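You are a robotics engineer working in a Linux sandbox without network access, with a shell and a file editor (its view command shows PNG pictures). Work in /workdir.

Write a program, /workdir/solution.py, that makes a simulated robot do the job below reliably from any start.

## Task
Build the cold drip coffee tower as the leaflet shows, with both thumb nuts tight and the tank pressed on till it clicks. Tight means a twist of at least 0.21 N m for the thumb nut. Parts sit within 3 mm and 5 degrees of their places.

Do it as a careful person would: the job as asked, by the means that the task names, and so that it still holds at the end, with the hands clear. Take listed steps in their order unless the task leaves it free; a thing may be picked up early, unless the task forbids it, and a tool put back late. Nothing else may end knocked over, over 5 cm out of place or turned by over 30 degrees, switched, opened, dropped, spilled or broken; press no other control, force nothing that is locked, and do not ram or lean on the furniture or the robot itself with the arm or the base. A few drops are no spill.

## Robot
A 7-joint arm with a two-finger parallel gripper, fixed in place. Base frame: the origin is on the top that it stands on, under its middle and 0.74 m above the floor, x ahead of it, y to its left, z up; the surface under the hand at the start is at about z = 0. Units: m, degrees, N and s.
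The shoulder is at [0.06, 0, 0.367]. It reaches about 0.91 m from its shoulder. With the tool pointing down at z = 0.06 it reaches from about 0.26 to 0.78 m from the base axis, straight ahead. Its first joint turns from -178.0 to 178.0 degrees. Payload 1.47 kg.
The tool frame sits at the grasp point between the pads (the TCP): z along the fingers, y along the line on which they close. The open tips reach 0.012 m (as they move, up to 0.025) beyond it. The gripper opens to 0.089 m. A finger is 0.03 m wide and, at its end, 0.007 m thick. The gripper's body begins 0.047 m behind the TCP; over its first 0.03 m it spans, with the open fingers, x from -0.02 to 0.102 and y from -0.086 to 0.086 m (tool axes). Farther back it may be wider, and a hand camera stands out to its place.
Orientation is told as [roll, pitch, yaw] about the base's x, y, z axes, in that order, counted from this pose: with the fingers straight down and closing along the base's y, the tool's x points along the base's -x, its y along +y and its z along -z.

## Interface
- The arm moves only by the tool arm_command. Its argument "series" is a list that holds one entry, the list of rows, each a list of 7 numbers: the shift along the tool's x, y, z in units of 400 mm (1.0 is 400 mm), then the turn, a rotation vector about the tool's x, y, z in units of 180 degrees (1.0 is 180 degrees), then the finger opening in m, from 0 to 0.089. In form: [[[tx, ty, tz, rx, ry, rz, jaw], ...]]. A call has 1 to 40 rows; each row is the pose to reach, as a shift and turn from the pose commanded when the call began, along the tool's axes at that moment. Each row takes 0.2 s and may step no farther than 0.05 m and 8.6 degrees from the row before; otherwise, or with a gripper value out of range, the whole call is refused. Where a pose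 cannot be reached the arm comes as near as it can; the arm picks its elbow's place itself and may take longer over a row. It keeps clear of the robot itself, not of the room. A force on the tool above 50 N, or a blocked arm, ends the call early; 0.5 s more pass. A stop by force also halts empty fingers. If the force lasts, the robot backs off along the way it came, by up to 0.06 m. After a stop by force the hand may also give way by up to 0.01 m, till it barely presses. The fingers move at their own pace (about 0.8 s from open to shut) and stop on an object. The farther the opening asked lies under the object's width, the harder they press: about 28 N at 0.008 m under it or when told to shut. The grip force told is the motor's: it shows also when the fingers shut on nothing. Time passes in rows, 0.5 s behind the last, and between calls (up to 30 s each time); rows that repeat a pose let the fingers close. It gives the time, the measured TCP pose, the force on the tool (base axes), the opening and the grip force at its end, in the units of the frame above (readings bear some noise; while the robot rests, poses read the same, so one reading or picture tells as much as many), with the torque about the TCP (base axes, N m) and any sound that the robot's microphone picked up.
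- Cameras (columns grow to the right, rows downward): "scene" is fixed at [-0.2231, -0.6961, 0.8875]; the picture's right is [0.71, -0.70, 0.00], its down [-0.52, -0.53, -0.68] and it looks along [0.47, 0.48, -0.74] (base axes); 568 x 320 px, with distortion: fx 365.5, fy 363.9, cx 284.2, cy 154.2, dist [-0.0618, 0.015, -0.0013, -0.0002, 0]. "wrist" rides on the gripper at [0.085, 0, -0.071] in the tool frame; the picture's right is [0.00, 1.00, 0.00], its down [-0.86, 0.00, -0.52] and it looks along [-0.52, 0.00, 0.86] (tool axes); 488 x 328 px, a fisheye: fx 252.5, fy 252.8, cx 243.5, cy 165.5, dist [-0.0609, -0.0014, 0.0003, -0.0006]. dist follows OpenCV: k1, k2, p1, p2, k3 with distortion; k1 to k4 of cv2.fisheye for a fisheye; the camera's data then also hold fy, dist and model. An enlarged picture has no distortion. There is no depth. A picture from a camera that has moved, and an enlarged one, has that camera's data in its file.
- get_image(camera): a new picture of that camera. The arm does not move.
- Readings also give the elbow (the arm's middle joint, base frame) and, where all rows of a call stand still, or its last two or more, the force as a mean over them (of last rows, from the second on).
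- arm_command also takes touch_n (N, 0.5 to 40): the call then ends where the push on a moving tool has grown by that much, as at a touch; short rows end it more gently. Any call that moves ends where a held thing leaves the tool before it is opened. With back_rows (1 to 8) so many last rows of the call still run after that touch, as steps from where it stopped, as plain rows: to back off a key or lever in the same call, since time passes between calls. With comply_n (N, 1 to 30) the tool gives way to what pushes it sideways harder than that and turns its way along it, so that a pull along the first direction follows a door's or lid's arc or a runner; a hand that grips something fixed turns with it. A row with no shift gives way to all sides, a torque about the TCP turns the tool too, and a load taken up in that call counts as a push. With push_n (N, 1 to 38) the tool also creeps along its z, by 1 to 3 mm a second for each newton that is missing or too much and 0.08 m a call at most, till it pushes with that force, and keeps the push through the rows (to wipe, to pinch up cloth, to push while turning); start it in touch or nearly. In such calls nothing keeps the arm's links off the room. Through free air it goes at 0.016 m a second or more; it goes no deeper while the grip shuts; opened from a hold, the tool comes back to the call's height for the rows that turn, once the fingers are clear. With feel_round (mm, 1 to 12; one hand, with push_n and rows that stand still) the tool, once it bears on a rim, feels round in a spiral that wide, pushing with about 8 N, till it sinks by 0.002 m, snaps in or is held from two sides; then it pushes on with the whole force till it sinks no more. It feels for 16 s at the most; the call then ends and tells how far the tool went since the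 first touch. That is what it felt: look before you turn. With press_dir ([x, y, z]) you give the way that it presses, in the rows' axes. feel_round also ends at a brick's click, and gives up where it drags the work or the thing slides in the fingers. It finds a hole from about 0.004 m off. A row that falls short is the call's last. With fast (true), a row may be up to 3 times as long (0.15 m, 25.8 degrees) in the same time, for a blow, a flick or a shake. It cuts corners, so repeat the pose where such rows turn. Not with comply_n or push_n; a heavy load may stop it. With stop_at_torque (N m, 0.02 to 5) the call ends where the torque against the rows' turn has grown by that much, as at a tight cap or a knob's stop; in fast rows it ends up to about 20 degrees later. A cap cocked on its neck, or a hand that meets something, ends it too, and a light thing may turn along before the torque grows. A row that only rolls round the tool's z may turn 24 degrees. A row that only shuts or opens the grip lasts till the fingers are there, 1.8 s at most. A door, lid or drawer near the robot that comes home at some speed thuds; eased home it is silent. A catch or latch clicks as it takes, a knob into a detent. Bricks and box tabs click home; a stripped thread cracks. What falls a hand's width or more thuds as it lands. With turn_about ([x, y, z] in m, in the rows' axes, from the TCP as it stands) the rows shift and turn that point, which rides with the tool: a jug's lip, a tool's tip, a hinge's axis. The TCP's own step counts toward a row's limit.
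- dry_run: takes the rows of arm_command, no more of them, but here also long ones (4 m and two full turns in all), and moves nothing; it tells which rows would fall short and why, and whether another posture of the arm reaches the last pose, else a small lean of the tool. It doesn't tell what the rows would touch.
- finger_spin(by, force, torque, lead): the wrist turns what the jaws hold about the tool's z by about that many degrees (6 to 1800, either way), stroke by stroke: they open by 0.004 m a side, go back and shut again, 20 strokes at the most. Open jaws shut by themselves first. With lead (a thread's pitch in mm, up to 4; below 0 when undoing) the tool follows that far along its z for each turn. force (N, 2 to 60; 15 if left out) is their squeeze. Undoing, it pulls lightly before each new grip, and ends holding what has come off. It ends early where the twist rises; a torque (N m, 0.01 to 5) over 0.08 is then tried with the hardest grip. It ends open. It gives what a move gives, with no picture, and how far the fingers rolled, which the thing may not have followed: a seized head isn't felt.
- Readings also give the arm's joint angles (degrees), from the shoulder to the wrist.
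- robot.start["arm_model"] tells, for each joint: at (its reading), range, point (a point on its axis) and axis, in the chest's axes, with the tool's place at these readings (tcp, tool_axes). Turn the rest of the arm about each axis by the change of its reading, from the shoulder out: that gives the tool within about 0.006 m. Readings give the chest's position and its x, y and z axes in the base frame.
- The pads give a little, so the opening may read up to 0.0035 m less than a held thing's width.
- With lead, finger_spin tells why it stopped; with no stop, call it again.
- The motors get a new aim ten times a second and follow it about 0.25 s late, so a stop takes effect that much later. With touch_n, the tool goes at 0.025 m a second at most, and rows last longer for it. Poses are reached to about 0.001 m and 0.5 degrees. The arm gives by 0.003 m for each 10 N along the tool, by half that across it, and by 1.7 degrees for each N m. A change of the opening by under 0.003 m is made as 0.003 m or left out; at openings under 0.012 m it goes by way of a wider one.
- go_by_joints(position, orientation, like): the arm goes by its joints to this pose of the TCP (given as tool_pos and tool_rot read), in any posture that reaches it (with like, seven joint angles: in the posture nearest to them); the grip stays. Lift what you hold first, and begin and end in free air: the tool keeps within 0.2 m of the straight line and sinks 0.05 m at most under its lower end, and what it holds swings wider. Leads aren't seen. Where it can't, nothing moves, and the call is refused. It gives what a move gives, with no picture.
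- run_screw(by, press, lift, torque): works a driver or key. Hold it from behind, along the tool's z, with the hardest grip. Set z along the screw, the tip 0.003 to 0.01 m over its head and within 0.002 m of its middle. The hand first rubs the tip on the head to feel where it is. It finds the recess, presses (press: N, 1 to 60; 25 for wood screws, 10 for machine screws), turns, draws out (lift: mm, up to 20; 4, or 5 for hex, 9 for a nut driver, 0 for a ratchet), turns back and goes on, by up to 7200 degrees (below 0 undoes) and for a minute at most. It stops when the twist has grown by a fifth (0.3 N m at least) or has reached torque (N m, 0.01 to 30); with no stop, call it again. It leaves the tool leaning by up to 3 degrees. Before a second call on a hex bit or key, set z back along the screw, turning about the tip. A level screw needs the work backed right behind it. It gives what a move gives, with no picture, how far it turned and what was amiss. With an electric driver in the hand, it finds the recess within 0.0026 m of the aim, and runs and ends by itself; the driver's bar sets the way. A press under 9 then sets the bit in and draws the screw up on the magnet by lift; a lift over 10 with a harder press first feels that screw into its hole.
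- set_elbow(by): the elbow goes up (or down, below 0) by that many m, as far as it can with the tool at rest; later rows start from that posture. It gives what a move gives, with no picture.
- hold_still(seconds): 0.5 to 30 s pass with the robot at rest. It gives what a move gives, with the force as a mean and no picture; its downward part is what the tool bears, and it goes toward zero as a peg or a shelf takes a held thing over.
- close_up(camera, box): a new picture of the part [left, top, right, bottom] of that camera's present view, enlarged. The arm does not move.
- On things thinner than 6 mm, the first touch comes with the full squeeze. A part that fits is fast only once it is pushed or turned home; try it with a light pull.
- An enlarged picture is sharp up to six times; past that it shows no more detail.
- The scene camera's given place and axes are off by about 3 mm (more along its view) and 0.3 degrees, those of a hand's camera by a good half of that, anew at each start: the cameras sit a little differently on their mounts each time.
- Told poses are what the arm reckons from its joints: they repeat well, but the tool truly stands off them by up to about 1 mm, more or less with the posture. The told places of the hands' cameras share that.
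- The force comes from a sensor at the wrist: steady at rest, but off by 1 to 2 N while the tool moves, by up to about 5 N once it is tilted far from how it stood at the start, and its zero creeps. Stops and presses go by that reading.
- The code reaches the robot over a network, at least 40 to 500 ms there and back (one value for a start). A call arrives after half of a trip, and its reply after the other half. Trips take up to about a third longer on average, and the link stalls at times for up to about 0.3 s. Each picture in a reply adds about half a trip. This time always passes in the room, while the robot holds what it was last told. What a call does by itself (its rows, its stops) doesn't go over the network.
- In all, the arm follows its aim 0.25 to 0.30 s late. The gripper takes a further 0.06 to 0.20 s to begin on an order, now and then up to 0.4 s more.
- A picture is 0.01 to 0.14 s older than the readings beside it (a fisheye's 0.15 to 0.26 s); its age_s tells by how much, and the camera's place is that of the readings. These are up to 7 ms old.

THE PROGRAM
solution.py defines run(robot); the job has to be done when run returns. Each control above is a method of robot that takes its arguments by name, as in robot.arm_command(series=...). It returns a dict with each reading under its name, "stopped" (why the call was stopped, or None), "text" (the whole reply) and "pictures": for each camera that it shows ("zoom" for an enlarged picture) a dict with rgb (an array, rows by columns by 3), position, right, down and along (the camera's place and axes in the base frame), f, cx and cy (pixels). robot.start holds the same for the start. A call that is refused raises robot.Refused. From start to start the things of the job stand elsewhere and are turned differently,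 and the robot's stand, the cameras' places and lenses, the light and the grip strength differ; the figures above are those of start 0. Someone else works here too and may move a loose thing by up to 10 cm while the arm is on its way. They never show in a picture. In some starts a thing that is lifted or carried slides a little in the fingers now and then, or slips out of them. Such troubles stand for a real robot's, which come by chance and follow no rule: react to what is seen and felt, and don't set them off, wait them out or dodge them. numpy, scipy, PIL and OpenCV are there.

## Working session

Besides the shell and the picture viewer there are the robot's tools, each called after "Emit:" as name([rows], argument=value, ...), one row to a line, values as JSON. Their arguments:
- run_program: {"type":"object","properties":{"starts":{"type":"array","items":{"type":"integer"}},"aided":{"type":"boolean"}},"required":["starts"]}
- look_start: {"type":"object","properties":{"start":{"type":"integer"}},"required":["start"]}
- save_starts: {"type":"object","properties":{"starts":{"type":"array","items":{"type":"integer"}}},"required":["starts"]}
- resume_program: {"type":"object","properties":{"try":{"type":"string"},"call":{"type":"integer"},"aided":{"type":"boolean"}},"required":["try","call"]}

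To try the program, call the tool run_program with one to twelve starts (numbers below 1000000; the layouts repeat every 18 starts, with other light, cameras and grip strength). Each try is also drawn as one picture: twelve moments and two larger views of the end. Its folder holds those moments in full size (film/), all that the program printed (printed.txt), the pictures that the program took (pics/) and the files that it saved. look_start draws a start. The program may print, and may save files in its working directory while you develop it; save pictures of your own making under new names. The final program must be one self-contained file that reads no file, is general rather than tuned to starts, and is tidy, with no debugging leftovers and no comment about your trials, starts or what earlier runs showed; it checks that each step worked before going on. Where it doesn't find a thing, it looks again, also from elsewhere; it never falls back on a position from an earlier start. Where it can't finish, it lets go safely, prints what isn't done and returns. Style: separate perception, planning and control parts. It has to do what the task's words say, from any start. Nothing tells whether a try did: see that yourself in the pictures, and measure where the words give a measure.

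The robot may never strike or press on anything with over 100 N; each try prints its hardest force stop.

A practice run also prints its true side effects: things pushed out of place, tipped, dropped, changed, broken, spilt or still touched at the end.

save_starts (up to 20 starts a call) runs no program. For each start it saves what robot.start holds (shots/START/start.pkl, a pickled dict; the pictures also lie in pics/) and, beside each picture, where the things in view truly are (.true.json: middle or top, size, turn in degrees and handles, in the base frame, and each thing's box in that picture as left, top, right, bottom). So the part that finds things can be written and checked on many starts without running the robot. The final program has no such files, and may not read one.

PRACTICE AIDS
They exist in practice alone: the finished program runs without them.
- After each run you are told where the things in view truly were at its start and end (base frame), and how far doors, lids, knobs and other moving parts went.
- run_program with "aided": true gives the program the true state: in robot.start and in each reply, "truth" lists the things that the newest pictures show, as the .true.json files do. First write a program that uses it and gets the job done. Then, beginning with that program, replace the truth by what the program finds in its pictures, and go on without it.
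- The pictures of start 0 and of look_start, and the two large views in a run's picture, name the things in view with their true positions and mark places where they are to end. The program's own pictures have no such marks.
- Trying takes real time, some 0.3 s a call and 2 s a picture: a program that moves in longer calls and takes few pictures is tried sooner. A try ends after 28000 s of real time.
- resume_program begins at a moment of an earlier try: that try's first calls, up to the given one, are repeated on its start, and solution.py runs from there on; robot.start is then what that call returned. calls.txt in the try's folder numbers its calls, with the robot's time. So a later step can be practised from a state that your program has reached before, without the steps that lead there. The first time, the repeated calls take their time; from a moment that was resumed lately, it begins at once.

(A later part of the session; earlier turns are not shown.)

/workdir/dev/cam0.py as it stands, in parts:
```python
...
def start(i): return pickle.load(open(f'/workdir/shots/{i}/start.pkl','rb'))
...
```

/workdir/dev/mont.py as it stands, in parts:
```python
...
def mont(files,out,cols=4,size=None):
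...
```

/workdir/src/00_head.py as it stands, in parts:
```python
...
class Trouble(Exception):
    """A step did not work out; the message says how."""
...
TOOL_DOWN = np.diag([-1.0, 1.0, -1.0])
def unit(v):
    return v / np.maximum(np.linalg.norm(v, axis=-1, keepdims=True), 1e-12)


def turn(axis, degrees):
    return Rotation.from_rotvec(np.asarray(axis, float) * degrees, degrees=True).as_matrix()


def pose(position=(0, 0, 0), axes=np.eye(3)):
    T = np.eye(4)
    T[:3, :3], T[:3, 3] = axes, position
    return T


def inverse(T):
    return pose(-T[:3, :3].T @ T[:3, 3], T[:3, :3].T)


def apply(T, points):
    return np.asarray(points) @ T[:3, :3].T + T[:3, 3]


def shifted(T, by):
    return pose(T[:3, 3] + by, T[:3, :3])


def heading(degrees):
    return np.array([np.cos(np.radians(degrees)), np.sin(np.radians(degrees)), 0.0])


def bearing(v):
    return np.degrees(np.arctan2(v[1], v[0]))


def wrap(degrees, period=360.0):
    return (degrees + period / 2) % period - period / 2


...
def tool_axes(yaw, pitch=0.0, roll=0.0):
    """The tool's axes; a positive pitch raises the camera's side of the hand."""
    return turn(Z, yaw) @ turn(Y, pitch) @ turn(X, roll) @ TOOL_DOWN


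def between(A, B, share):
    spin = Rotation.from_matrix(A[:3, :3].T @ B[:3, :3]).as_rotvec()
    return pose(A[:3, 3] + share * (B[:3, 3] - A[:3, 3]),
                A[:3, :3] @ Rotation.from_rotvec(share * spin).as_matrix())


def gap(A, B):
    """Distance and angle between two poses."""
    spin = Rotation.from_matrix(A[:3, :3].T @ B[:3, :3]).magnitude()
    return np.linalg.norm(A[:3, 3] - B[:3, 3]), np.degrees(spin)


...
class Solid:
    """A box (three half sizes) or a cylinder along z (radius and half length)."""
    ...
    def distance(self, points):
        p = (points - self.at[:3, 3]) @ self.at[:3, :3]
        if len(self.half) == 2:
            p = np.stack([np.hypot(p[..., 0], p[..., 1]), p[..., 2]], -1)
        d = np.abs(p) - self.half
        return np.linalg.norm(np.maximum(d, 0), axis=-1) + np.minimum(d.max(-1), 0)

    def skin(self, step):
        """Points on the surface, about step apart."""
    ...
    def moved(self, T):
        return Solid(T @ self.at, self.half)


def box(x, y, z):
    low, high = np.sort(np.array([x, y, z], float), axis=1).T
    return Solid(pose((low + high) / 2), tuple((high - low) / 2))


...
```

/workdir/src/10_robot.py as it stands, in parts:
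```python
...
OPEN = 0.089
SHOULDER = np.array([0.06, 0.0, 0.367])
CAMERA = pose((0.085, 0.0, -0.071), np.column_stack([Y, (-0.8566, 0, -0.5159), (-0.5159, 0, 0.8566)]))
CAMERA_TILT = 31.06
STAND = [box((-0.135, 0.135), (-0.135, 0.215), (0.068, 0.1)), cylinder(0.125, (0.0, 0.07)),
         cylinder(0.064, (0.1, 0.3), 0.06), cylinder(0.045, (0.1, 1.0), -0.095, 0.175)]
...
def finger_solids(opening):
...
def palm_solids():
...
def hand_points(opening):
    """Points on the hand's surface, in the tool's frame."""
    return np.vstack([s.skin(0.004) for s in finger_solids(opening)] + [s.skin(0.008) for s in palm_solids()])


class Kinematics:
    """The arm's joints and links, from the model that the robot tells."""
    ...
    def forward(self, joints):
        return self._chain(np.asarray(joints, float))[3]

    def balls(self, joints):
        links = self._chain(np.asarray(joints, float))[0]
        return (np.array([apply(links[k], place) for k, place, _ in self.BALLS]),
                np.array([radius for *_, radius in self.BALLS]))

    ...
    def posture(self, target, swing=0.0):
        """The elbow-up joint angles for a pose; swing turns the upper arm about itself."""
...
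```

View /workdir/dev/v.png

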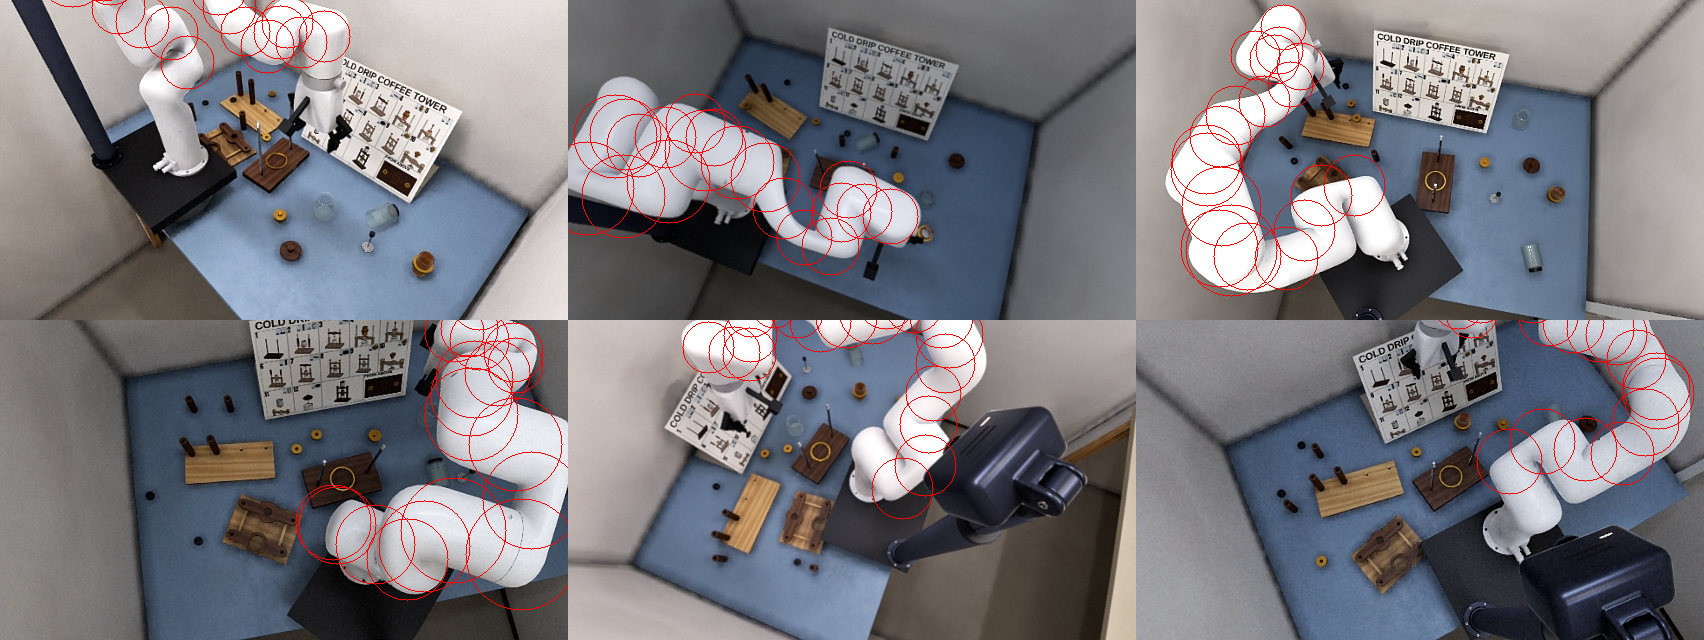

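```bash
cd /workdir; cat > src/30_view.py <<'E'

# ======================================================================================
# Perception: pictures
# ======================================================================================

class View:
    """A picture with its camera. For the wrist camera, opening tells where the fingers hide the view."""

    def __init__(self, picture, opening=None):
        self.rgb = picture["rgb"]
        self.size = np.array(self.rgb.shape[1::-1])
        self.focal = np.array([picture["f"], picture.get("fy", picture["f"])])
        self.centre = np.array([picture["cx"], picture["cy"]])
        self.lens, self.bend = picture.get("model"), picture.get("dist")
        axes = np.column_stack([picture["right"], picture["down"], picture["along"]])
        self.told = pose(picture["position"], Rotation.from_matrix(axes).as_matrix())
        self.at = self.told
        self.opening = opening

    def mount(self, error):
        """Puts the camera where it truly sits; error is its pose in the frame that the robot tells."""
        self.at = self.told @ error
        return self

    @property
    def tool(self):
        return self.told @ inverse(CAMERA)

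    @property
    def eye(self):
        return self.at[:3, 3]

    def project(self, points):
        p = (points - self.eye) @ self.at[:3, :3]
        if self.lens == "fisheye":
            r = np.hypot(p[..., 0], p[..., 1]) + 1e-9
            t = np.arctan2(r, p[..., 2])
            k, t2 = self.bend, np.minimum(t * t, 2.0)
            xy = p[..., :2] * (t * (1 + t2 * (k[0] + t2 * (k[1] + t2 * (k[2] + t2 * k[3])))) / r)[..., None]
        else:
            xy = p[..., :2] / np.maximum(p[..., 2:], 1e-4)
            if self.bend is not None:
                r2 = np.minimum((xy * xy).sum(-1, keepdims=True), 4.0)
                xy = xy * (1 + r2 * (self.bend[0] + r2 * self.bend[1]))
        return self.centre + self.focal * xy

    def sample(self, image, pixels):
        """The image's values at these pixels, zero outside."""
        flat = np.clip(pixels.reshape(-1, 2), -10, 4000).astype(np.float32)
        padded = np.zeros((-(-len(flat) // 1024) * 1024, 2), np.float32)
        padded[:len(flat)] = flat
        values = cv2.remap(image, padded.reshape(-1, 1024, 2), None, cv2.INTER_LINEAR)
        return values.reshape(len(padded), -1)[:len(flat)].reshape(pixels.shape[:-1] + image.shape[2:])

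    def paint(self, mask, solids, value):
        for solid in solids:
            points = solid.skin(0.02)
            points = points[(points - self.eye) @ self.at[:3, 2] > 0.01]
            if len(points) > 2:
                outline = cv2.convexHull(np.clip(self.project(points), -9000, 9000).astype(np.int32))
                cv2.fillConvexPoly(mask, outline, value)

    def open_pixels(self):
        """1 where the picture shows the room, 0 where the hand or the lens's rim is."""
        mask = np.ones(self.rgb.shape[:2], np.uint8)
        if self.lens == "fisheye":
            rows, columns = np.indices(mask.shape)
            mask[np.hypot(columns - self.centre[0], rows - self.centre[1]) > 0.96 * self.focal[0]] = 0
        if self.opening is not None:
            self.paint(mask, [s.moved(self.tool) for s in finger_solids(self.opening) + palm_solids()[:1]], 0)
            rim = 2 * int(0.012 * self.focal[0]) + 1
            mask = cv2.erode(mask, np.ones((rim, rim), np.uint8))
        return mask.astype(np.float32)


def ramp(value, low, high):
    return np.clip((value - low) / (high - low), 0, 1).astype(np.float32)


def ground_grid(low, high, step, height=0.0):
    """Points of a level grid, indexed by x and then y."""
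    xs, ys = np.meshgrid(np.arange(low[0], high[0], step), np.arange(low[1], high[1], step), indexing="ij")
    return np.dstack([xs, ys, np.full_like(xs, height)]).astype(np.float32)


def find_table(views):
    """The blue table top as a box whose x axis points away from its open side."""
    grid = ground_grid((-1.3, -1.4), (1.5, 1.4), 0.01)
    blue, seen = np.zeros((2,) + grid.shape[:2])
    for view in views:
        red, green, blue_part = np.moveaxis(cv2.blur(view.rgb, (3, 3)).astype(np.float32) + 4, 2, 0)
        like_top = (blue_part > 1.22 * red) & (green > 1.08 * red) & (blue_part > 1.06 * green) & (blue_part > 60)
        pixels, free = view.project(grid), view.open_pixels()
        blue += view.sample(like_top * free, pixels)
        seen += view.sample(free, pixels)
    top = ndimage.binary_opening((blue > 0.7) & (blue > 0.3 * seen), np.ones((4, 4)))
    labels, _ = ndimage.label(ndimage.binary_closing(top, np.ones((7, 7))))
    areas = np.bincount(labels.ravel())
    top &= (labels > 0) & (areas[labels] > 200)
    if top.sum() < 1000:
        raise Trouble("the table is not in view")
    middle, sides, angle = cv2.minAreaRect(grid[top][:, :2].copy())
    ways = [(heading(angle + 90 * k), sides[k % 2] / 2, sides[1 - k % 2] / 2) for k in range(4)]
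    ahead, depth, width = min(ways, key=lambda way: way[1] - way[0][:2] @ middle)
    return Solid(pose((*middle, -0.02), turn(Z, bearing(ahead))), (depth, width, 0.02))

E
cat > src/50_plan0.py <<'E'

def walls_round(table):
    depth, width, _ = table.half
    walls = [box((depth, depth + 1), (-2, 2), (0, 3)), box((-2, 2), (width, width + 1), (0, 3)),
             box((-2, 2), (-width - 1, -width), (0, 3))]
    return [wall.moved(table.at) for wall in walls]


def clearance(points, solids, radii=0.0, enough=0.06):
    """The least distance from the points (or balls) to the solids, counted up to enough."""
    middle = (points.min(0) + points.max(0)) / 2
    spread = np.linalg.norm(points - middle, axis=1).max() + np.max(radii)
    near = [s for s in solids if s.distance(middle) < spread + enough]
    return min([enough] + [(s.distance(points) - radii).min() for s in near])

E
cat > src/70_arm.py <<'E'

# ======================================================================================
# Control: the arm
# ======================================================================================

class Arm:
    """Moves the tool in the base frame and keeps the newest readings."""

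    def __init__(self, robot):
        self.robot = robot
        self.jaw = OPEN
        self._read(robot.start, None)

    def _read(self, reply, aim):
        self.reply, self.stopped = reply, reply["stopped"]
        self.at = pose(reply["tool_pos"], tool_axes(*reply["tool_rot"][::-1]))
        self.joints = np.array(reply["joint angles"])
        self.opening = reply["opening"]
        self.force = np.array(reply["contact_force"])
        self.aim = self.at if aim is None or self.stopped else aim
        return reply

    def _row(self, target):
        step = inverse(self.aim) @ target
        spin = Rotation.from_matrix(step[:3, :3]).as_rotvec(degrees=True)
        return [float(v) for v in (*step[:3, 3] / 0.4, *spin / 180, self.jaw)]

    def rows_to(self, target, step=0.04, rest=0):
        length, angle = gap(self.aim, target)
        count = int(np.clip(np.ceil(max(length / step, angle / 7)), 1, 40 - rest))
        return [[self._row(between(self.aim, target, min(1, (k + 1) / count))) for k in range(count + rest)]]

    def line(self, target, step=0.04, rest=0, **how):
        """Goes straight to target and tells why it stopped short, if it did."""
        reply = self.robot.arm_command(series=self.rows_to(target, step, rest), **how)
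        self._read(reply, None if "push_n" in how or "comply_n" in how else target)
        return self.stopped

    def by_joints(self, target, joints):
        rpy = Rotation.from_matrix(target[:3, :3] @ TOOL_DOWN).as_euler("xyz", degrees=True)
        self._read(self.robot.go_by_joints(position=target[:3, 3].tolist(), orientation=rpy.tolist(),
                                           like=joints.tolist()), target)
        return self.stopped

    def rest(self, seconds=0.5):
        self._read(self.robot.hold_still(seconds=seconds), self.aim)

    def set_jaw(self, opening):
        self.jaw = float(np.clip(opening, 0, OPEN))
        self.line(self.aim)

E
cat > dev/logrobot.py <<'E'

import pickle as _pk, time as _tm
class _Log:
    """dev only: logs every call to log.txt"""
    def __init__(s,r): s._r=r; s.start=r.start; s.Refused=r.Refused; s.f=open('log.txt','w'); s.n=0; s.calls=[]; s.t0=_tm.time()
    def note(s,*a): print('#',*a,file=s.f,flush=True)
    def __getattr__(s,name):
        fn=getattr(s._r,name)
        def call(**kw):
            k2={k:(('%d rows->'%len(v[0]))+str(np.round(np.array(v[0][-1])*[400,400,400,180,180,180,1000],1).tolist()) if k=='series' else (np.round(v,3).tolist() if not isinstance(v,str) else v)) for k,v in kw.items()}
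            s.n+=1
            try: r=fn(**kw)
            except s.Refused as e:
                print(s.n,name,k2,'REFUSED',e,file=s.f,flush=True); raise
            std=('time_s','tool_pos','tool_rot','contact_force','moment','opening','grip_force','joint angles')
            skip=std+('elbow','joints allow','chest ','truth')
            extra=' | '.join(l for l in r['text'].split('\n') if not l.startswith(skip))
            print(s.n,'[%.0f]'%(_tm.time()-s.t0),name,k2,*[r[k] for k in std if k in r],extra if name not in('close_up','get_image') else '',file=s.f,flush=True)
            if r.get('truth'): s.truth=r['truth']
            return r
        return call
E
cat > dev/x_survey.py <<'E'

def run(robot):
    robot=_Log(robot); arm=Arm(robot); kin=Kinematics(robot.start)
    data={'around':[], 'survey':[], 'zooms':[], 'close':[]}; truth={}
    def pic(cam='wrist',box=None):
        r=robot.get_image(camera=cam) if box is None else robot.close_up(camera=cam,box=box)
        for t in r.get('truth',[]): truth[(t['name'],round(t['centre'][0],2),round(t['centre'][1],2))]=t
        return r['pictures']['zoom' if box else cam]
    arm.line(shifted(arm.at,Z*(0.44-arm.at[2,3])))
    p=arm.at[:3,3].copy(); az=bearing(p-SHOULDER)
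    ys=[az+180+d for d in (-135,-45,45,135)]
    if abs(wrap(ys[0]))>abs(wrap(ys[-1])): ys=ys[::-1]
    data['around'].append(pic('scene'))
    for y in ys:
        T=pose(p,tool_axes(y)); q=kin.posture(T); arm.by_joints(T,q); data['around'].append(pic())
    table=find_table([View(d,OPEN if k else None) for k,d in enumerate(data['around'])]); walls=walls_round(table)
    robot.note(table)
    def free(q): 
        P,R=kin.balls(q); return min(clearance(P,walls,R),clearance(apply(kin.forward(q),hand_points(OPEN)[::5]),walls))>0.035
    def go(q):
        q0=arm.joints; n=int(np.ceil(abs(q[0]-q0[0])/60+1e-6))
        if not all(free(q0+(q-q0)*s) for s in np.linspace(0,1,12)): robot.note('blocked path'); return False
        for k in range(1,n+1):
            qq=q0+(q-q0)*k/n; arm.by_joints(kin.forward(qq),qq)
        arm.rest(); return True
    spots=[]
    for v,us in ((-0.5,(-0.7,-0.35,0,0.35,0.7)),(0.3,(0.7,0.35,0,-0.35,-0.7))):
        for u in us:
            c=apply(table.at,(v*table.half[0],u*table.half[1],0))-SHOULDER; az=bearing(c); r=np.clip(np.hypot(*c[:2]),0.26,0.62)
            C=SHOULDER*(1,1,0)+heading(az)*r+Z*0.48; R=tool_axes(az+180,CAMERA_TILT)
            T=pose(C-R@CAMERA[:3,3],R); q=kin.posture(T)
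            if q is not None and free(q): spots.append(q)
            else: robot.note('no spot',u,v,q)
    for q in sorted(spots,key=lambda q:q[0]):
        if go(q):
            data['survey'].append(pic())
    for t in list(truth.values()):
        c=np.array(t['centre']); az=bearing(c-SHOULDER); done=0
        if t['name']=='drip tower base': c[2]=0.015
        for dy,pitch in ((0,10),(60,10),(-60,10),(150,10),(-150,10),(0,31),(150,-10),(0,45)):
            R=tool_axes(az+180+dy,pitch); al=R@CAMERA[:3,2]; C=c-al*(0.45-c[2])/-al[2]
            T=pose(C-R@CAMERA[:3,3],R); q=kin.posture(T)
            if q is not None and np.hypot(*(T[:2,3]-SHOULDER[:2]))>0.2 and free(q) and go(q):
                h=252*(max(t['size'])*0.6+0.025)/np.linalg.norm(C-c); h=max(h,40)
                data['close'].append((t['name'],t['centre'],pic(box=[243-h,165-h,243+h,165+h]))); break
    data['truth']=list(truth.values()); data['table']=(table.at,table.half)
    _pk.dump(data,open('survey.pkl','wb'))
E
cat src/00_head.py src/10_robot.py src/30_view.py src/50_plan0.py src/70_arm.py dev/logrobot.py dev/x_survey.py > solution.py
python3 - <<'E'
import sys; sys.path.insert(0,'dev')
from cam0 import start
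exec(open('solution.py').read())
for i in range(18):
    s=start(i); t=find_table([View(s['pictures']['scene']),View(s['pictures']['wrist'],OPEN)]); k=Kinematics(s)
    print(i,t.at[:2,3].round(2),round(bearing(t.at[:3,0])),np.round(t.half,2), k.posture(pose(s['tool_pos'],tool_axes(100))).round())
E
```

```text
0 [ 0.3  -0.19] 0 [0.39 0.59 0.02] [-62. -18.   0. 137.   0.  61.  18.]
1 [ 0.3  -0.29] 0 [0.38 0.59 0.02] [ -3.  -4.   0. 121.  -0.  62.  77.]
2 [ 0.29 -0.13] -45 [0.4  0.6  0.02] [ 18. -15.   0. 134.   0.  61.  98.]
3 [ 0.29 -0.08] 0 [0.4  0.6  0.02] [ -2. -13.   0. 129.   0.  64.  78.]
4 [ 0.3  -0.29] 0 [0.39 0.6  0.02] [-86.  -4.   0. 123.  -0.  61.  -6.]
5 [ 0.3  -0.14] 0 [0.39 0.6  0.02] [-13. -12.   0. 131.   0.  60.  67.]
6 [ 0.33 -0.28] 0 [0.36 0.6  0.02] [ 13.  -9.   0. 135.  -0.  54.  93.]
7 [ 0.35 -0.05] -45 [0.38 0.6  0.02] [ 25. -23.   0. 147.   0.  55. 105.]
8 [0.3  0.02] 0 [0.39 0.6  0.02] [  0.  -9.   0. 129.  -0.  60.  80.]
9 [ 0.3  -0.13] -45 [0.39 0.6  0.02] [ 12.  -8.   0. 136.  -0.  52.  92.]
10 [0.3 0.2] 1 [0.39 0.6  0.02] [ 43.  -1.   0. 117.   0.  64. 123.]
11 [ 0.21 -0.21] -45 [0.4  0.6  0.02] [ -9. -12.   0. 131.   0.  61.  71.]
12 [ 0.29 -0.18] 0 [0.4  0.62 0.02] [-55. -25.   0. 145.   0.  59.  25.]
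13 [ 0.3  -0.09] 0 [0.39 0.59 0.02] [  1. -28.   0. 139.  -0.  69.  81.]
14 [ 0.21 -0.21] -44 [0.39 0.6  0.02] [-75. -12.   0. 131.   0.  61.   5.]
15 [ 0.29 -0.09] 0 [0.39 0.59 0.02] [ 16. -23.   0. 149.  -0.  54.  96.]
16 [0.29 0.2 ] 0 [0.39 0.6  0.02] [ 57. -23.   0. 140.  -0.  62. 137.]
17 [ 0.19 -0.24] -45 [0.39 0.6  0.02] [-66.   5.   0. 117.  -0.  59.  14.]
```

Emit:
run_program(starts=[19], aided=true)

```text
start 19: the program ran to its end; ended at 108 s after 91 calls; force stops 0; side effects: none; picture: runs/008_start19/film.png
truly, at the start (base frame, m): drip tower base middle [0.268, -0.253, 0.122], turned -88.0 degrees; long sleeve middle [0.418, 0.098, 0.063], turned -90.0 degrees; short sleeve middle [0.497, 0.067, 0.038], turned -150.0 degrees; rod collar middle [0.384, 0.19, 0.004], turned 113.0 degrees; long sleeve middle [0.417, 0.028, 0.063], turned -90.0 degrees; short sleeve middle [0.403, -0.016, 0.048], turned -65.0 degrees; rod collar middle [0.546, -0.075, 0.004], turned -88.0 degrees; wide hole shelf middle [0.183, 0.011, 0.025], turned -97.0 degrees; small hole shelf middle [0.27, 0.0, 0.025], turned -97.0 degrees; small carafe middle [0.033, -0.344, 0.037], turned 152.0 degrees; grounds cup middle [0.405, -0.412, 0.033], turned 94.0 degrees; stem filter middle [0.216, -0.513, 0.038], turned 172.0 degrees; drip valve middle [0.217, -0.619, 0.02], turned 151.0 degrees; tank lid middle [0.278, -0.716, 0.015], turned -158.0 degrees; thumb nut middle [0.418, -0.319, 0.008], turned -134.0 degrees; thumb nut middle [0.37, 0.102, 0.018], turned 132.0 degrees
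truly, at the end (base frame, m): drip tower base middle [0.268, -0.253, 0.122], turned -88.0 degrees; short sleeve middle [0.403, -0.016, 0.048], turned -65.0 degrees; wide hole shelf middle [0.183, 0.011, 0.025], turned -97.0 degrees; small hole shelf middle [0.27, 0.0, 0.025], turned -97.0 degrees; small carafe middle [0.033, -0.344, 0.037], turned 152.0 degrees; grounds cup middle [0.405, -0.412, 0.033], turned 94.0 degrees; stem filter middle [0.216, -0.513, 0.038], turned 172.0 degrees; drip valve middle [0.217, -0.619, 0.02], turned 151.0 degrees; tank lid middle [0.278, -0.716, 0.015], turned -158.0 degrees; thumb nut middle [0.418, -0.319, 0.008], turned -134.0 degrees; water tank middle [0.331, -0.51, 0.028], turned -142.0 degrees
```

```bash
cd /workdir
grep -E '^#|REFUSED' runs/008_start19/log.txt | cut -c1-200 | head; grep go_by runs/008_start19/log.txt | sed -n '1p;5p;12p' | cut -c1-400; tail -1 runs/008_start19/log.txt | cut -c1-60
python3 - <<'E'
import sys; sys.path.insert(0,'dev')
from cam0 import *; from mont import mont
exec(''.join(open(f'src/{n}.py').read() for n in ('00_head','10_robot','30_view')))
d=pickle.load(open('runs/008_start19/survey.pkl','rb'))
ims=[]
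for c in d['survey']:
    m=View(c,OPEN).open_pixels(); im=c['rgb'][...,::-1].copy(); im[cv2.Canny((m*255).astype('u1'),1,2)>0]=(0,0,255); ims.append(im)
mont(ims,'dev/v.png',4)
mont([c['rgb'][...,::-1].copy() for n,_,c in d['close']],'dev/v2.png',6,0.6)
E
```

```text
# Solid(at=array([[ 1.00000000e+00,  2.44929360e-16,  0.00000000e+00,
# no spot 0 -0.5 [-8.26601691e+01 -7.96254810e+01  0.00000000e+00  1.69860263e+02
# no spot 0.35 -0.5 [-6.49311228e+01 -9.07991876e+01  0.00000000e+00  1.71445194e+02
# blocked path
# blocked path
3 [2] go_by_joints {'position': [0.336, -0.294, 0.44], 'orientation': [0.0, 0.0, -1.798], 'like': [-46.844, -14.564, 0.0, 113.563, -0.003, 81.006, 134.982]} 2.3 [0.3364, -0.2942, 0.4398] [0.0, 0.0, -1.8] [-0.1, 0.1, -0.1] [-0.02, -0.02, 0.0] 0.0887 0.0 [-46.3, -14.6, -0.5, 113.6, -0.1, 81.0, 135.1] 
11 [9] go_by_joints {'position': [0.091, -0.583, 0.375], 'orientation': [-0.0, 31.06, 93.023], 'like': [-87.007, 1.186, 0.0, 120.042, -0.007, 27.717, 0.002]} 14.1 [0.0903, -0.5834, 0.3752] [-0.1, 31.2, 92.7] [1.0, -0.4, 1.4] [0.15, 0.14, -0.08] 0.0887 0.0 [-73.2, 1.2, -13.9, 120.1, 0.5, 27.5, 0.0] 
32 [23] go_by_joints {'position': [0.122, 0.215, 0.375], 'orientation': [-0.0, 31.06, -106.091], 'like': [73.873, -90.878, 0.0, 171.453, 0.0, 68.37, -0.011]} 34.0 [0.1223, 0.2139, 0.3755] [0.1, 30.8, -106.2] [-0.4, -0.1, -1.6] [0.13, -0.08, -0.02] 0.0887 0.1 [72.5, -90.8, 0.8, 171.3, 1.3, 68.8, -1.1] 
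91 [69] close_up {'camera': 'wrist', 'box': [202.319, 124.31
```

View /workdir/dev/v.png

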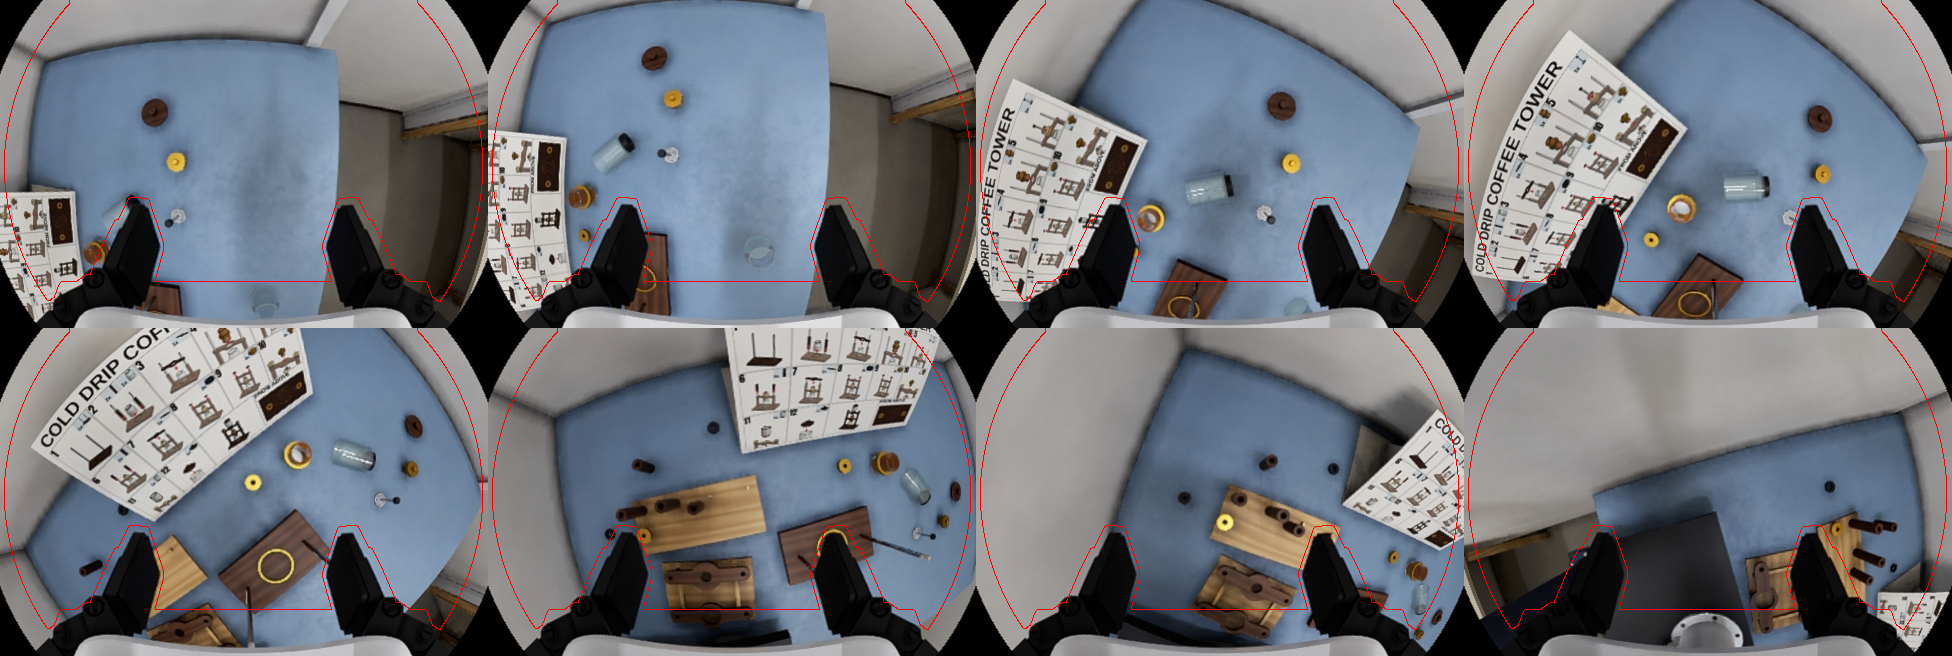

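View /workdir/dev/v2.png

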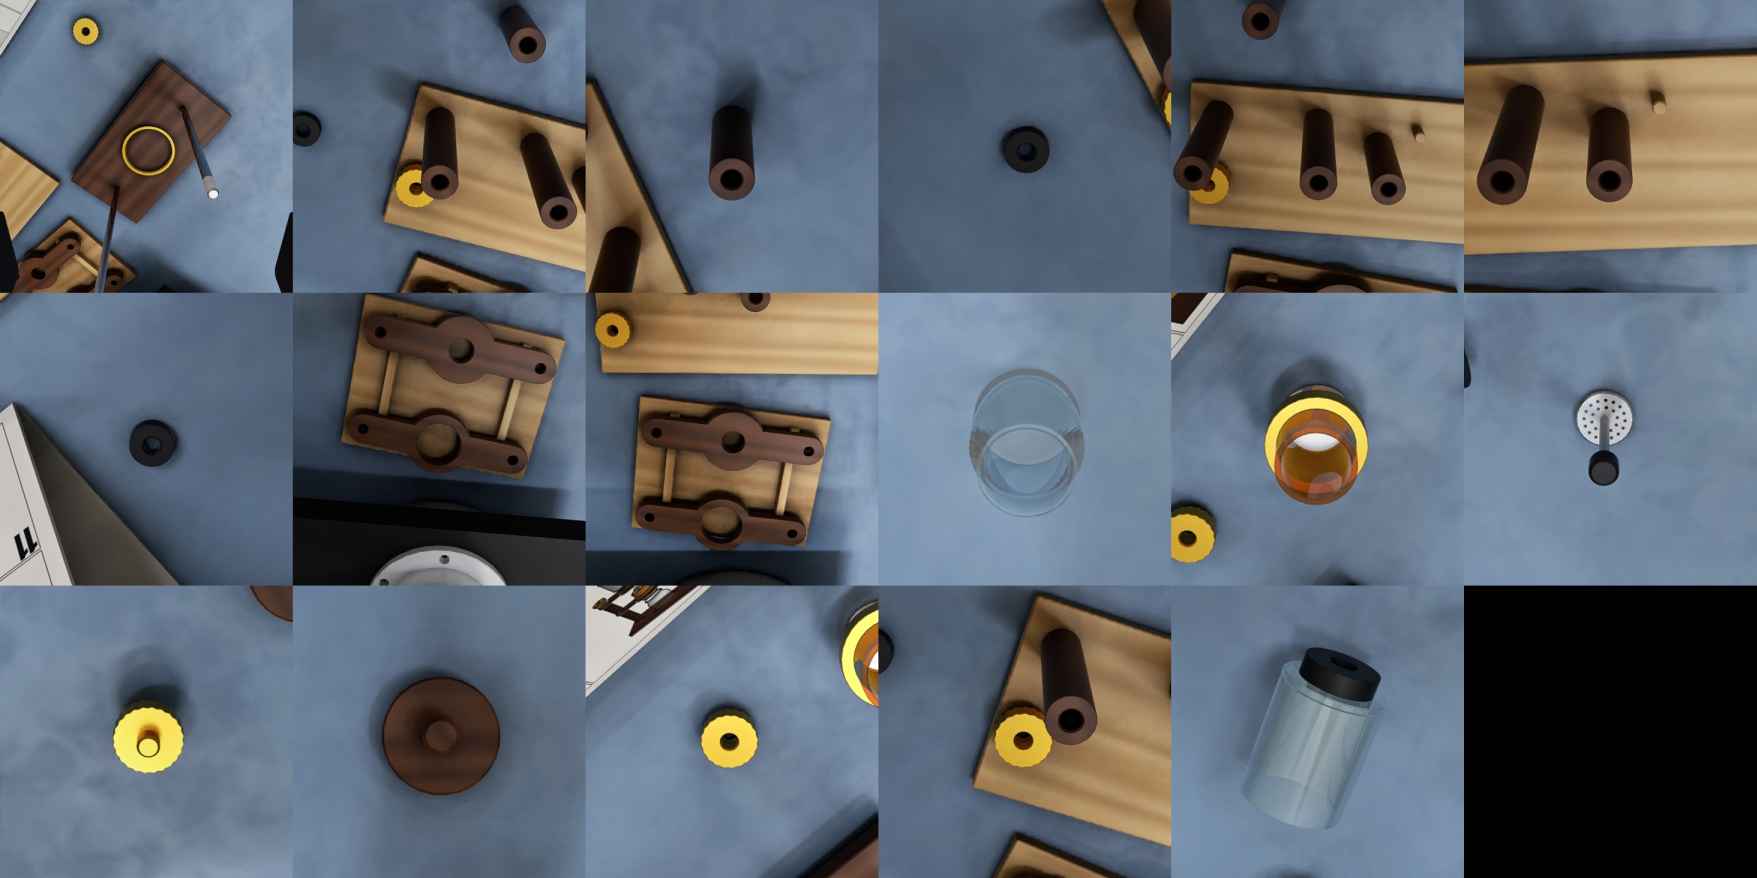

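```bash
cd /workdir; cat > dev/x_survey.py <<'E'

def run(robot):
    robot=_Log(robot); arm=Arm(robot); kin=Kinematics(robot.start)
    data={'survey':[], 'close':[], 'calib':[], 'side':[]}; truth={}
    def pic(cam='wrist',box=None):
        r=robot.get_image(camera=cam) if box is None else robot.close_up(camera=cam,box=[float(b) for b in box])
        for t in r.get('truth',[]): truth[(t['name'],round(t['centre'][0],2),round(t['centre'][1],2))]=t
        return r['pictures']['zoom' if box else cam]
    P=robot.start['pictures']
    def zoom(c,half):
        v=View(P['wrist']); v.at=arm.at@CAMERA; u=v.project(np.array(c)); h=max(40,252*half/np.linalg.norm(v.eye-c))
        if not (20<u[0]<468 and 20<u[1]<300): return None
        return pic(box=[u[0]-h,u[1]-h,u[0]+h,u[1]+h])
    table=find_table([View(P['scene']),View(P['wrist'],OPEN)]); walls=walls_round(table)
    arm.line(shifted(arm.at,Z*(0.40-arm.at[2,3])))
    q=kin.posture(arm.at); q=kin.posture(pose(arm.at[:3,3],tool_axes(bearing(arm.at[:3,3]-SHOULDER)+180+np.clip(-arm.joints[6],-120,120))))
    arm.by_joints(kin.forward(q),q)
    def free(q,obs=walls): 
        B,R=kin.balls(q); return min(clearance(B,obs,R),clearance(apply(kin.forward(q),hand_points(OPEN)[::5]),obs))>0.03
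    def go(q):
        q0=arm.joints; n=int(np.ceil(abs(q[0]-q0[0])/60+1e-6))
        if not all(free(q0+(q-q0)*s) for s in np.linspace(0,1,12)): robot.note('blocked path'); return False
        try:
          for k in range(1,n+1):
            qq=q0+(q-q0)*k/n; arm.by_joints(kin.forward(qq),qq)
        except robot.Refused: return False
        arm.rest(); return True
    def aim(c,dy,pitch,height):
        R=tool_axes(bearing(c-SHOULDER)+180+dy,pitch); al=R@CAMERA[:3,2]; C=c-al*(height-c[2])/-al[2]
        T=pose(C-R@CAMERA[:3,3],R); q=kin.posture(T)
        return q if q is not None and -38<q[1]<60 and q[3]>55 and free(q) else None
    spots=[]
    for v in (-0.5,0.35):
        for u in (-0.7,-0.35,0,0.35,0.7):
            c=apply(table.at,(v*table.half[0],u*table.half[1],0.02)); d=(c-SHOULDER)*(1,1,0); r=np.linalg.norm(d)
            c=c+unit(d)*(np.clip(r,0.2,0.68)-r)
            if c[0]<0.2 and -0.2<c[1]<0.28 and v<0 and abs(bearing(d))>100: continue
            for dy,pitch in ((0,31),(0,15),(0,0),(45,10),(-45,10),(90,10),(-90,10),(150,15),(-150,15),(0,-12),(0,45)):
                q=aim(c,dy,pitch,0.46)
                if q is not None: spots.append(q); break
            else: robot.note('no spot',u,v)
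    for q in sorted(spots,key=lambda q:q[0]):
        if go(q): data['survey'].append(pic())
    data['scene']=pic('scene')
    for t in sorted(truth.values(),key=lambda t:-bearing(np.array(t['centre'])-SHOULDER))+[None]:
        if t is None:
            t=[t for t in truth.values() if t['name']=='water tank' and all(n!='water tank' for n,*_ in data['close'])]
            if not t: break
            t=t[0]
        c=np.array(t['centre'])
        if t['name']=='drip tower base': c[2]=0.015
        for dy,pitch in ((0,10),(60,10),(-60,10),(150,10),(-150,10),(0,31),(0,-5),(150,-10),(0,45)):
            q=aim(c,dy,pitch,0.45)
            if q is not None and go(q):
                data['close'].append((t['name'],t['centre'],zoom(c,max(t['size'])*0.6+0.025))); break
    b=[t for t in truth.values() if t['name']=='drip tower base'][0]; c=np.array(b['centre'])*(1,1,0)
    az=bearing(c-SHOULDER)
    q=aim(c,0,0,0.45)
    if q is not None: go(q)
    for y in sorted((b['yaw']+90*k+45 for k in range(4)),key=lambda y:wrap(180+az-y)):
        q=kin.posture(pose(c+Z*0.32,tool_axes(y)))
        if q is not None and go(q):
            data['calib'].append([zoom(c+Z*0.243+heading(b['yaw'])*0.07,0.02),zoom(c+Z*0.243-heading(b['yaw'])*0.07,0.02),zoom(c+Z*0.02,0.045)])
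    arm.line(shifted(arm.at,Z*0.08))
    if SIDE:
        obs=walls+[Solid(pose(t['centre'],turn(Z,t['yaw'])),tuple(np.array(t['size'])/2)) for t in truth.values()]+[box((0.16,1),(-0.3,0.3),(0,0.27)).moved(table.at)]+STAND[:1]
        seen=set()
        for t in sorted(truth.values(),key=lambda t:-bearing(np.array(t['centre'])-SHOULDER)):
            c=np.array(t['centre'])
            if t['name'] in seen: continue
            if t['name']=='drip tower base': c[2]=0.015
            for dy in (90,-90,60,-60,120,-120,30,-30,150,-150,0):
                R=tool_axes(bearing(c-SHOULDER)+180+dy,-38); al=R@CAMERA[:3,2]; T=pose(c-al*0.33-R@CAMERA[:3,3],R)
                qs=[kin.posture(shifted(T,Z*h)) for h in np.linspace(0,0.42-T[2,3],6)]
                if any(q is None or not free(q,obs) or q[1]<-45 or abs(q[4])>100 for q in qs) or np.abs(np.diff(qs,axis=0)).max()>35: continue
                if clearance(np.linspace(c-al*0.3,c-al*0.13,20),obs[3:])<0.02: continue
                if go(qs[-1]):
                    arm.line(T); arm.rest(); data['side'].append((t['name'],t['centre'],zoom(c,min(0.11,max(t['size'])*0.6+0.015)))); seen.add(t['name'])
                    arm.line(kin.forward(qs[-1])); arm.by_joints(arm.aim,qs[-1]); break
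    data['truth']=list(truth.values()); data['table']=(table.at,table.half)
    _pk.dump(data,open('survey.pkl','wb'))
SIDE=True
E
cat src/00_head.py src/10_robot.py src/30_view.py src/50_plan0.py src/70_arm.py dev/logrobot.py dev/x_survey.py > solution.py
```

```text
(no output)
```

Emit:
run_program(starts=[18,32], aided=true)

```text
start 18: the program crashed; ended at 71 s after 70 calls; force stops 0; side effects: none; picture: runs/009_start18/film.png
truly, at the start (base frame, m): drip tower base middle [0.288, -0.136, 0.122], turned 6.0 degrees; long sleeve middle [0.433, 0.217, 0.063], turned -90.0 degrees; short sleeve middle [0.226, 0.234, 0.038], turned 131.0 degrees; rod collar middle [0.31, 0.28, 0.004], turned 12.0 degrees; long sleeve middle [0.433, 0.147, 0.063], turned -90.0 degrees; short sleeve middle [0.326, 0.072, 0.038], turned -84.0 degrees; rod collar middle [0.39, 0.209, 0.014], turned 26.0 degrees; wide hole shelf middle [0.174, 0.05, 0.025], turned -96.0 degrees; small hole shelf middle [0.261, 0.041, 0.025], turned -96.0 degrees; small carafe middle [0.261, -0.36, 0.037], turned 158.0 degrees; grounds cup middle [0.306, -0.65, 0.033], turned -175.0 degrees; stem filter middle [0.263, -0.515, 0.038], turned 104.0 degrees; drip valve middle [0.155, -0.29, 0.02], turned -180.0 degrees; tank lid middle [0.106, -0.38, 0.015], turned 102.0 degrees; thumb nut middle [0.523, 0.137, 0.008], turned -123.0 degrees; thumb nut middle [0.344, -0.026, 0.009], turned -122.0 degrees
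truly, at the end (base frame, m): drip tower base middle [0.288, -0.136, 0.122], turned 6.0 degrees; long sleeve middle [0.433, 0.217, 0.063], turned -90.0 degrees; short sleeve middle [0.226, 0.234, 0.038], turned 131.0 degrees; long sleeve middle [0.433, 0.147, 0.063], turned -90.0 degrees; short sleeve middle [0.326, 0.072, 0.038], turned -84.0 degrees; rod collar middle [0.39, 0.209, 0.014], turned 26.0 degrees; wide hole shelf middle [0.174, 0.05, 0.025], turned -96.0 degrees; small hole shelf middle [0.261, 0.041, 0.025], turned -96.0 degrees; small carafe middle [0.261, -0.36, 0.037], turned 158.0 degrees; grounds cup middle [0.306, -0.65, 0.033], turned -175.0 degrees; stem filter middle [0.263, -0.515, 0.038], turned 104.0 degrees; drip valve middle [0.155, -0.29, 0.02], turned -180.0 degrees; tank lid middle [0.106, -0.38, 0.015], turned 102.0 degrees; thumb nut middle [0.523, 0.137, 0.008], turned -123.0 degrees; thumb nut middle [0.344, -0.026, 0.009], turned -122.0 degrees; water tank middle [0.359, -0.491, 0.028], turned -19.0 degrees
Traceback (most recent call last):
  File "solution.py", line 503, in run
    data['close'].append((t['name'],t['centre'],zoom(c,max(t['size'])*0.6+0.025))); break
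                                                ~~~~^^^^^^^^^^^^^^^^^^^^^^^^^^^^
  File "solution.py", line 461, in zoom
    return pic(box=[u[0]-h,u[1]-h,u[0]+h,u[1]+h])
  File "solution.py", line 454, in pic
    r=robot.get_image(camera=cam) if box is None else robot.close_up(camera=cam,box=[float(b) for b in box])
                                                      ~~~~~~~~~~~~~~^^^^^^^^^^^^^^^^^^^^^^^^^^^^^^^^^^^^^^^^
  File "solution.py", line 439, in call
    try: r=fn(**kw)
           ~~^^^^^^
Refused: -40.15408015846771 is not a number from 0 to 328

start 32: the program crashed; ended at 96 s after 70 calls; force stops 0; side effects: none; picture: runs/009_start32/film.png
truly, at the start (base frame, m): drip tower base middle [0.215, -0.161, 0.122], turned -130.0 degrees; long sleeve middle [0.604, 0.014, 0.063], turned -141.0 degrees; short sleeve middle [0.686, -0.098, 0.038], turned -159.0 degrees; rod collar middle [0.626, 0.177, 0.004], turned 111.0 degrees; long sleeve middle [0.549, -0.03, 0.063], turned -141.0 degrees; short sleeve middle [0.598, -0.16, 0.038], turned -47.0 degrees; rod collar middle [0.438, 0.199, 0.004], turned -110.0 degrees; wide hole shelf middle [0.304, 0.115, 0.025], turned -164.0 degrees; small hole shelf middle [0.327, 0.03, 0.025], turned -164.0 degrees; small carafe middle [0.111, -0.457, 0.037], turned -139.0 degrees; grounds cup middle [-0.151, -0.27, 0.033], turned 120.0 degrees; stem filter middle [-0.061, -0.362, 0.038], turned -34.0 degrees; drip valve middle [0.207, -0.318, 0.02], turned -100.0 degrees; tank lid middle [-0.07, -0.551, 0.015], turned 50.0 degrees; thumb nut middle [0.346, -0.232, 0.008], turned -140.0 degrees; thumb nut middle [0.368, -0.165, 0.008], turned -144.0 degrees
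truly, at the end (base frame, m): drip tower base middle [0.215, -0.161, 0.122], turned -130.0 degrees; long sleeve middle [0.604, 0.014, 0.063], turned -141.0 degrees; short sleeve middle [0.686, -0.098, 0.038], turned -159.0 degrees; rod collar middle [0.626, 0.177, 0.004], turned 111.0 degrees; long sleeve middle [0.549, -0.03, 0.063], turned -141.0 degrees; short sleeve middle [0.598, -0.16, 0.038], turned -47.0 degrees; rod collar middle [0.438, 0.199, 0.004], turned -110.0 degrees; wide hole shelf middle [0.304, 0.115, 0.025], turned -164.0 degrees; small hole shelf middle [0.327, 0.03, 0.025], turned -164.0 degrees; small carafe middle [0.111, -0.457, 0.037], turned -139.0 degrees; grounds cup middle [-0.151, -0.27, 0.033], turned 120.0 degrees; stem filter middle [-0.061, -0.362, 0.038], turned -34.0 degrees; drip valve middle [0.207, -0.318, 0.02], turned -100.0 degrees; tank lid middle [-0.07, -0.551, 0.015], turned 50.0 degrees; thumb nut middle [0.346, -0.232, 0.008], turned -140.0 degrees; thumb nut middle [0.368, -0.165, 0.008], turned -144.0 degrees
Traceback (most recent call last):
  File "solution.py", line 503, in run
    data['close'].append((t['name'],t['centre'],zoom(c,max(t['size'])*0.6+0.025))); break
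                                                ~~~~^^^^^^^^^^^^^^^^^^^^^^^^^^^^
  File "solution.py", line 461, in zoom
    return pic(box=[u[0]-h,u[1]-h,u[0]+h,u[1]+h])
  File "solution.py", line 454, in pic
    r=robot.get_image(camera=cam) if box is None else robot.close_up(camera=cam,box=[float(b) for b in box])
                                                      ~~~~~~~~~~~~~~^^^^^^^^^^^^^^^^^^^^^^^^^^^^^^^^^^^^^^^^
  File "solution.py", line 439, in call
    try: r=fn(**kw)
           ~~^^^^^^
Refused: -39.784864849226324 is not a number from 0 to 328
```

```bash
cd /workdir; sed -i 's/return pic(box=\[u\[0\]-h,u\[1\]-h,u\[0\]+h,u\[1\]+h\])/return pic(box=np.clip([u[0]-h,u[1]-h,u[0]+h,u[1]+h],0,[488,328,488,328]).tolist())/' dev/x_survey.py; cat src/00_head.py src/10_robot.py src/30_view.py src/50_plan0.py src/70_arm.py dev/logrobot.py dev/x_survey.py > solution.py
```

```text
(no output)
```

Emit:
run_program(starts=[18,32], aided=true)

```text
start 18: the program ran to its end; ended at 209 s after 174 calls; force stops 0; side effects: none; picture: runs/010_start18/film.png
truly, at the start (base frame, m): drip tower base middle [0.288, -0.136, 0.122], turned 6.0 degrees; long sleeve middle [0.433, 0.217, 0.063], turned -90.0 degrees; short sleeve middle [0.226, 0.234, 0.038], turned 131.0 degrees; rod collar middle [0.31, 0.28, 0.004], turned 12.0 degrees; long sleeve middle [0.433, 0.147, 0.063], turned -90.0 degrees; short sleeve middle [0.326, 0.072, 0.038], turned -84.0 degrees; rod collar middle [0.39, 0.209, 0.014], turned 26.0 degrees; wide hole shelf middle [0.174, 0.05, 0.025], turned -96.0 degrees; small hole shelf middle [0.261, 0.041, 0.025], turned -96.0 degrees; small carafe middle [0.261, -0.36, 0.037], turned 158.0 degrees; grounds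 cup middle [0.306, -0.65, 0.033], turned -175.0 degrees; stem filter middle [0.263, -0.515, 0.038], turned 104.0 degrees; drip valve middle [0.155, -0.29, 0.02], turned -180.0 degrees; tank lid middle [0.106, -0.38, 0.015], turned 102.0 degrees; thumb nut middle [0.523, 0.137, 0.008], turned -123.0 degrees; thumb nut middle [0.344, -0.026, 0.009], turned -122.0 degrees
truly, at the end (base frame, m): drip tower base middle [0.288, -0.136, 0.122], turned 6.0 degrees; long sleeve middle [0.433, 0.217, 0.063], turned -90.0 degrees; short sleeve middle [0.226, 0.234, 0.038], turned 131.0 degrees; rod collar middle [0.31, 0.28, 0.004], turned 12.0 degrees; long sleeve middle [0.433, 0.147, 0.063], turned -90.0 degrees; short sleeve middle [0.326, 0.072, 0.038], turned -84.0 degrees; rod collar middle [0.39, 0.209, 0.014], turned 26.0 degrees; wide hole shelf middle [0.174, 0.05, 0.025], turned -96.0 degrees; small hole shelf middle [0.261, 0.041, 0.025], turned -96.0 degrees; small carafe middle [0.261, -0.36, 0.037], turned 158.0 degrees; grounds cup middle [0.306, -0.65, 0.033], turned -175.0 degrees; stem filter middle [0.263, -0.515, 0.038], turned 104.0 degrees; drip valve middle [0.155, -0.29, 0.02], turned -180.0 degrees; tank lid middle [0.106, -0.38, 0.015], turned 102.0 degrees; thumb nut middle [0.523, 0.137, 0.008], turned -123.0 degrees; thumb nut middle [0.344, -0.026, 0.009], turned -122.0 degrees

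start 32: the program ran to its end; ended at 277 s after 184 calls; force stops 0; side effects: none; picture: runs/010_start32/film.png
truly, at the start (base frame, m): drip tower base middle [0.215, -0.161, 0.122], turned -130.0 degrees; long sleeve middle [0.604, 0.014, 0.063], turned -141.0 degrees; short sleeve middle [0.686, -0.098, 0.038], turned -159.0 degrees; rod collar middle [0.626, 0.177, 0.004], turned 111.0 degrees; long sleeve middle [0.549, -0.03, 0.063], turned -141.0 degrees; short sleeve middle [0.598, -0.16, 0.038], turned -47.0 degrees; rod collar middle [0.438, 0.199, 0.004], turned -110.0 degrees; wide hole shelf middle [0.304, 0.115, 0.025], turned -164.0 degrees; small hole shelf middle [0.327, 0.03, 0.025], turned -164.0 degrees; small carafe middle [0.111, -0.457, 0.037], turned -139.0 degrees; grounds cup middle [-0.151, -0.27, 0.033], turned 120.0 degrees; stem filter middle [-0.061, -0.362, 0.038], turned -34.0 degrees; drip valve middle [0.207, -0.318, 0.02], turned -100.0 degrees; tank lid middle [-0.07, -0.551, 0.015], turned 50.0 degrees; thumb nut middle [0.346, -0.232, 0.008], turned -140.0 degrees; thumb nut middle [0.368, -0.165, 0.008], turned -144.0 degrees
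truly, at the end (base frame, m): drip tower base middle [0.215, -0.161, 0.122], turned -130.0 degrees; long sleeve middle [0.604, 0.014, 0.063], turned -141.0 degrees; short sleeve middle [0.686, -0.098, 0.038], turned -159.0 degrees; long sleeve middle [0.549, -0.03, 0.063], turned -141.0 degrees; short sleeve middle [0.598, -0.16, 0.038], turned -47.0 degrees; small hole shelf middle [0.327, 0.03, 0.025], turned -164.0 degrees; small carafe middle [0.111, -0.457, 0.037], turned -139.0 degrees; grounds cup middle [-0.151, -0.27, 0.033], turned 120.0 degrees; stem filter middle [-0.061, -0.362, 0.038], turned -34.0 degrees; drip valve middle [0.207, -0.318, 0.02], turned -100.0 degrees; tank lid middle [-0.07, -0.551, 0.015], turned 50.0 degrees; thumb nut middle [0.346, -0.232, 0.008], turned -140.0 degrees; thumb nut middle [0.368, -0.165, 0.008], turned -144.0 degrees; water tank middle [0.005, -0.323, 0.028], turned -47.0 degrees
```

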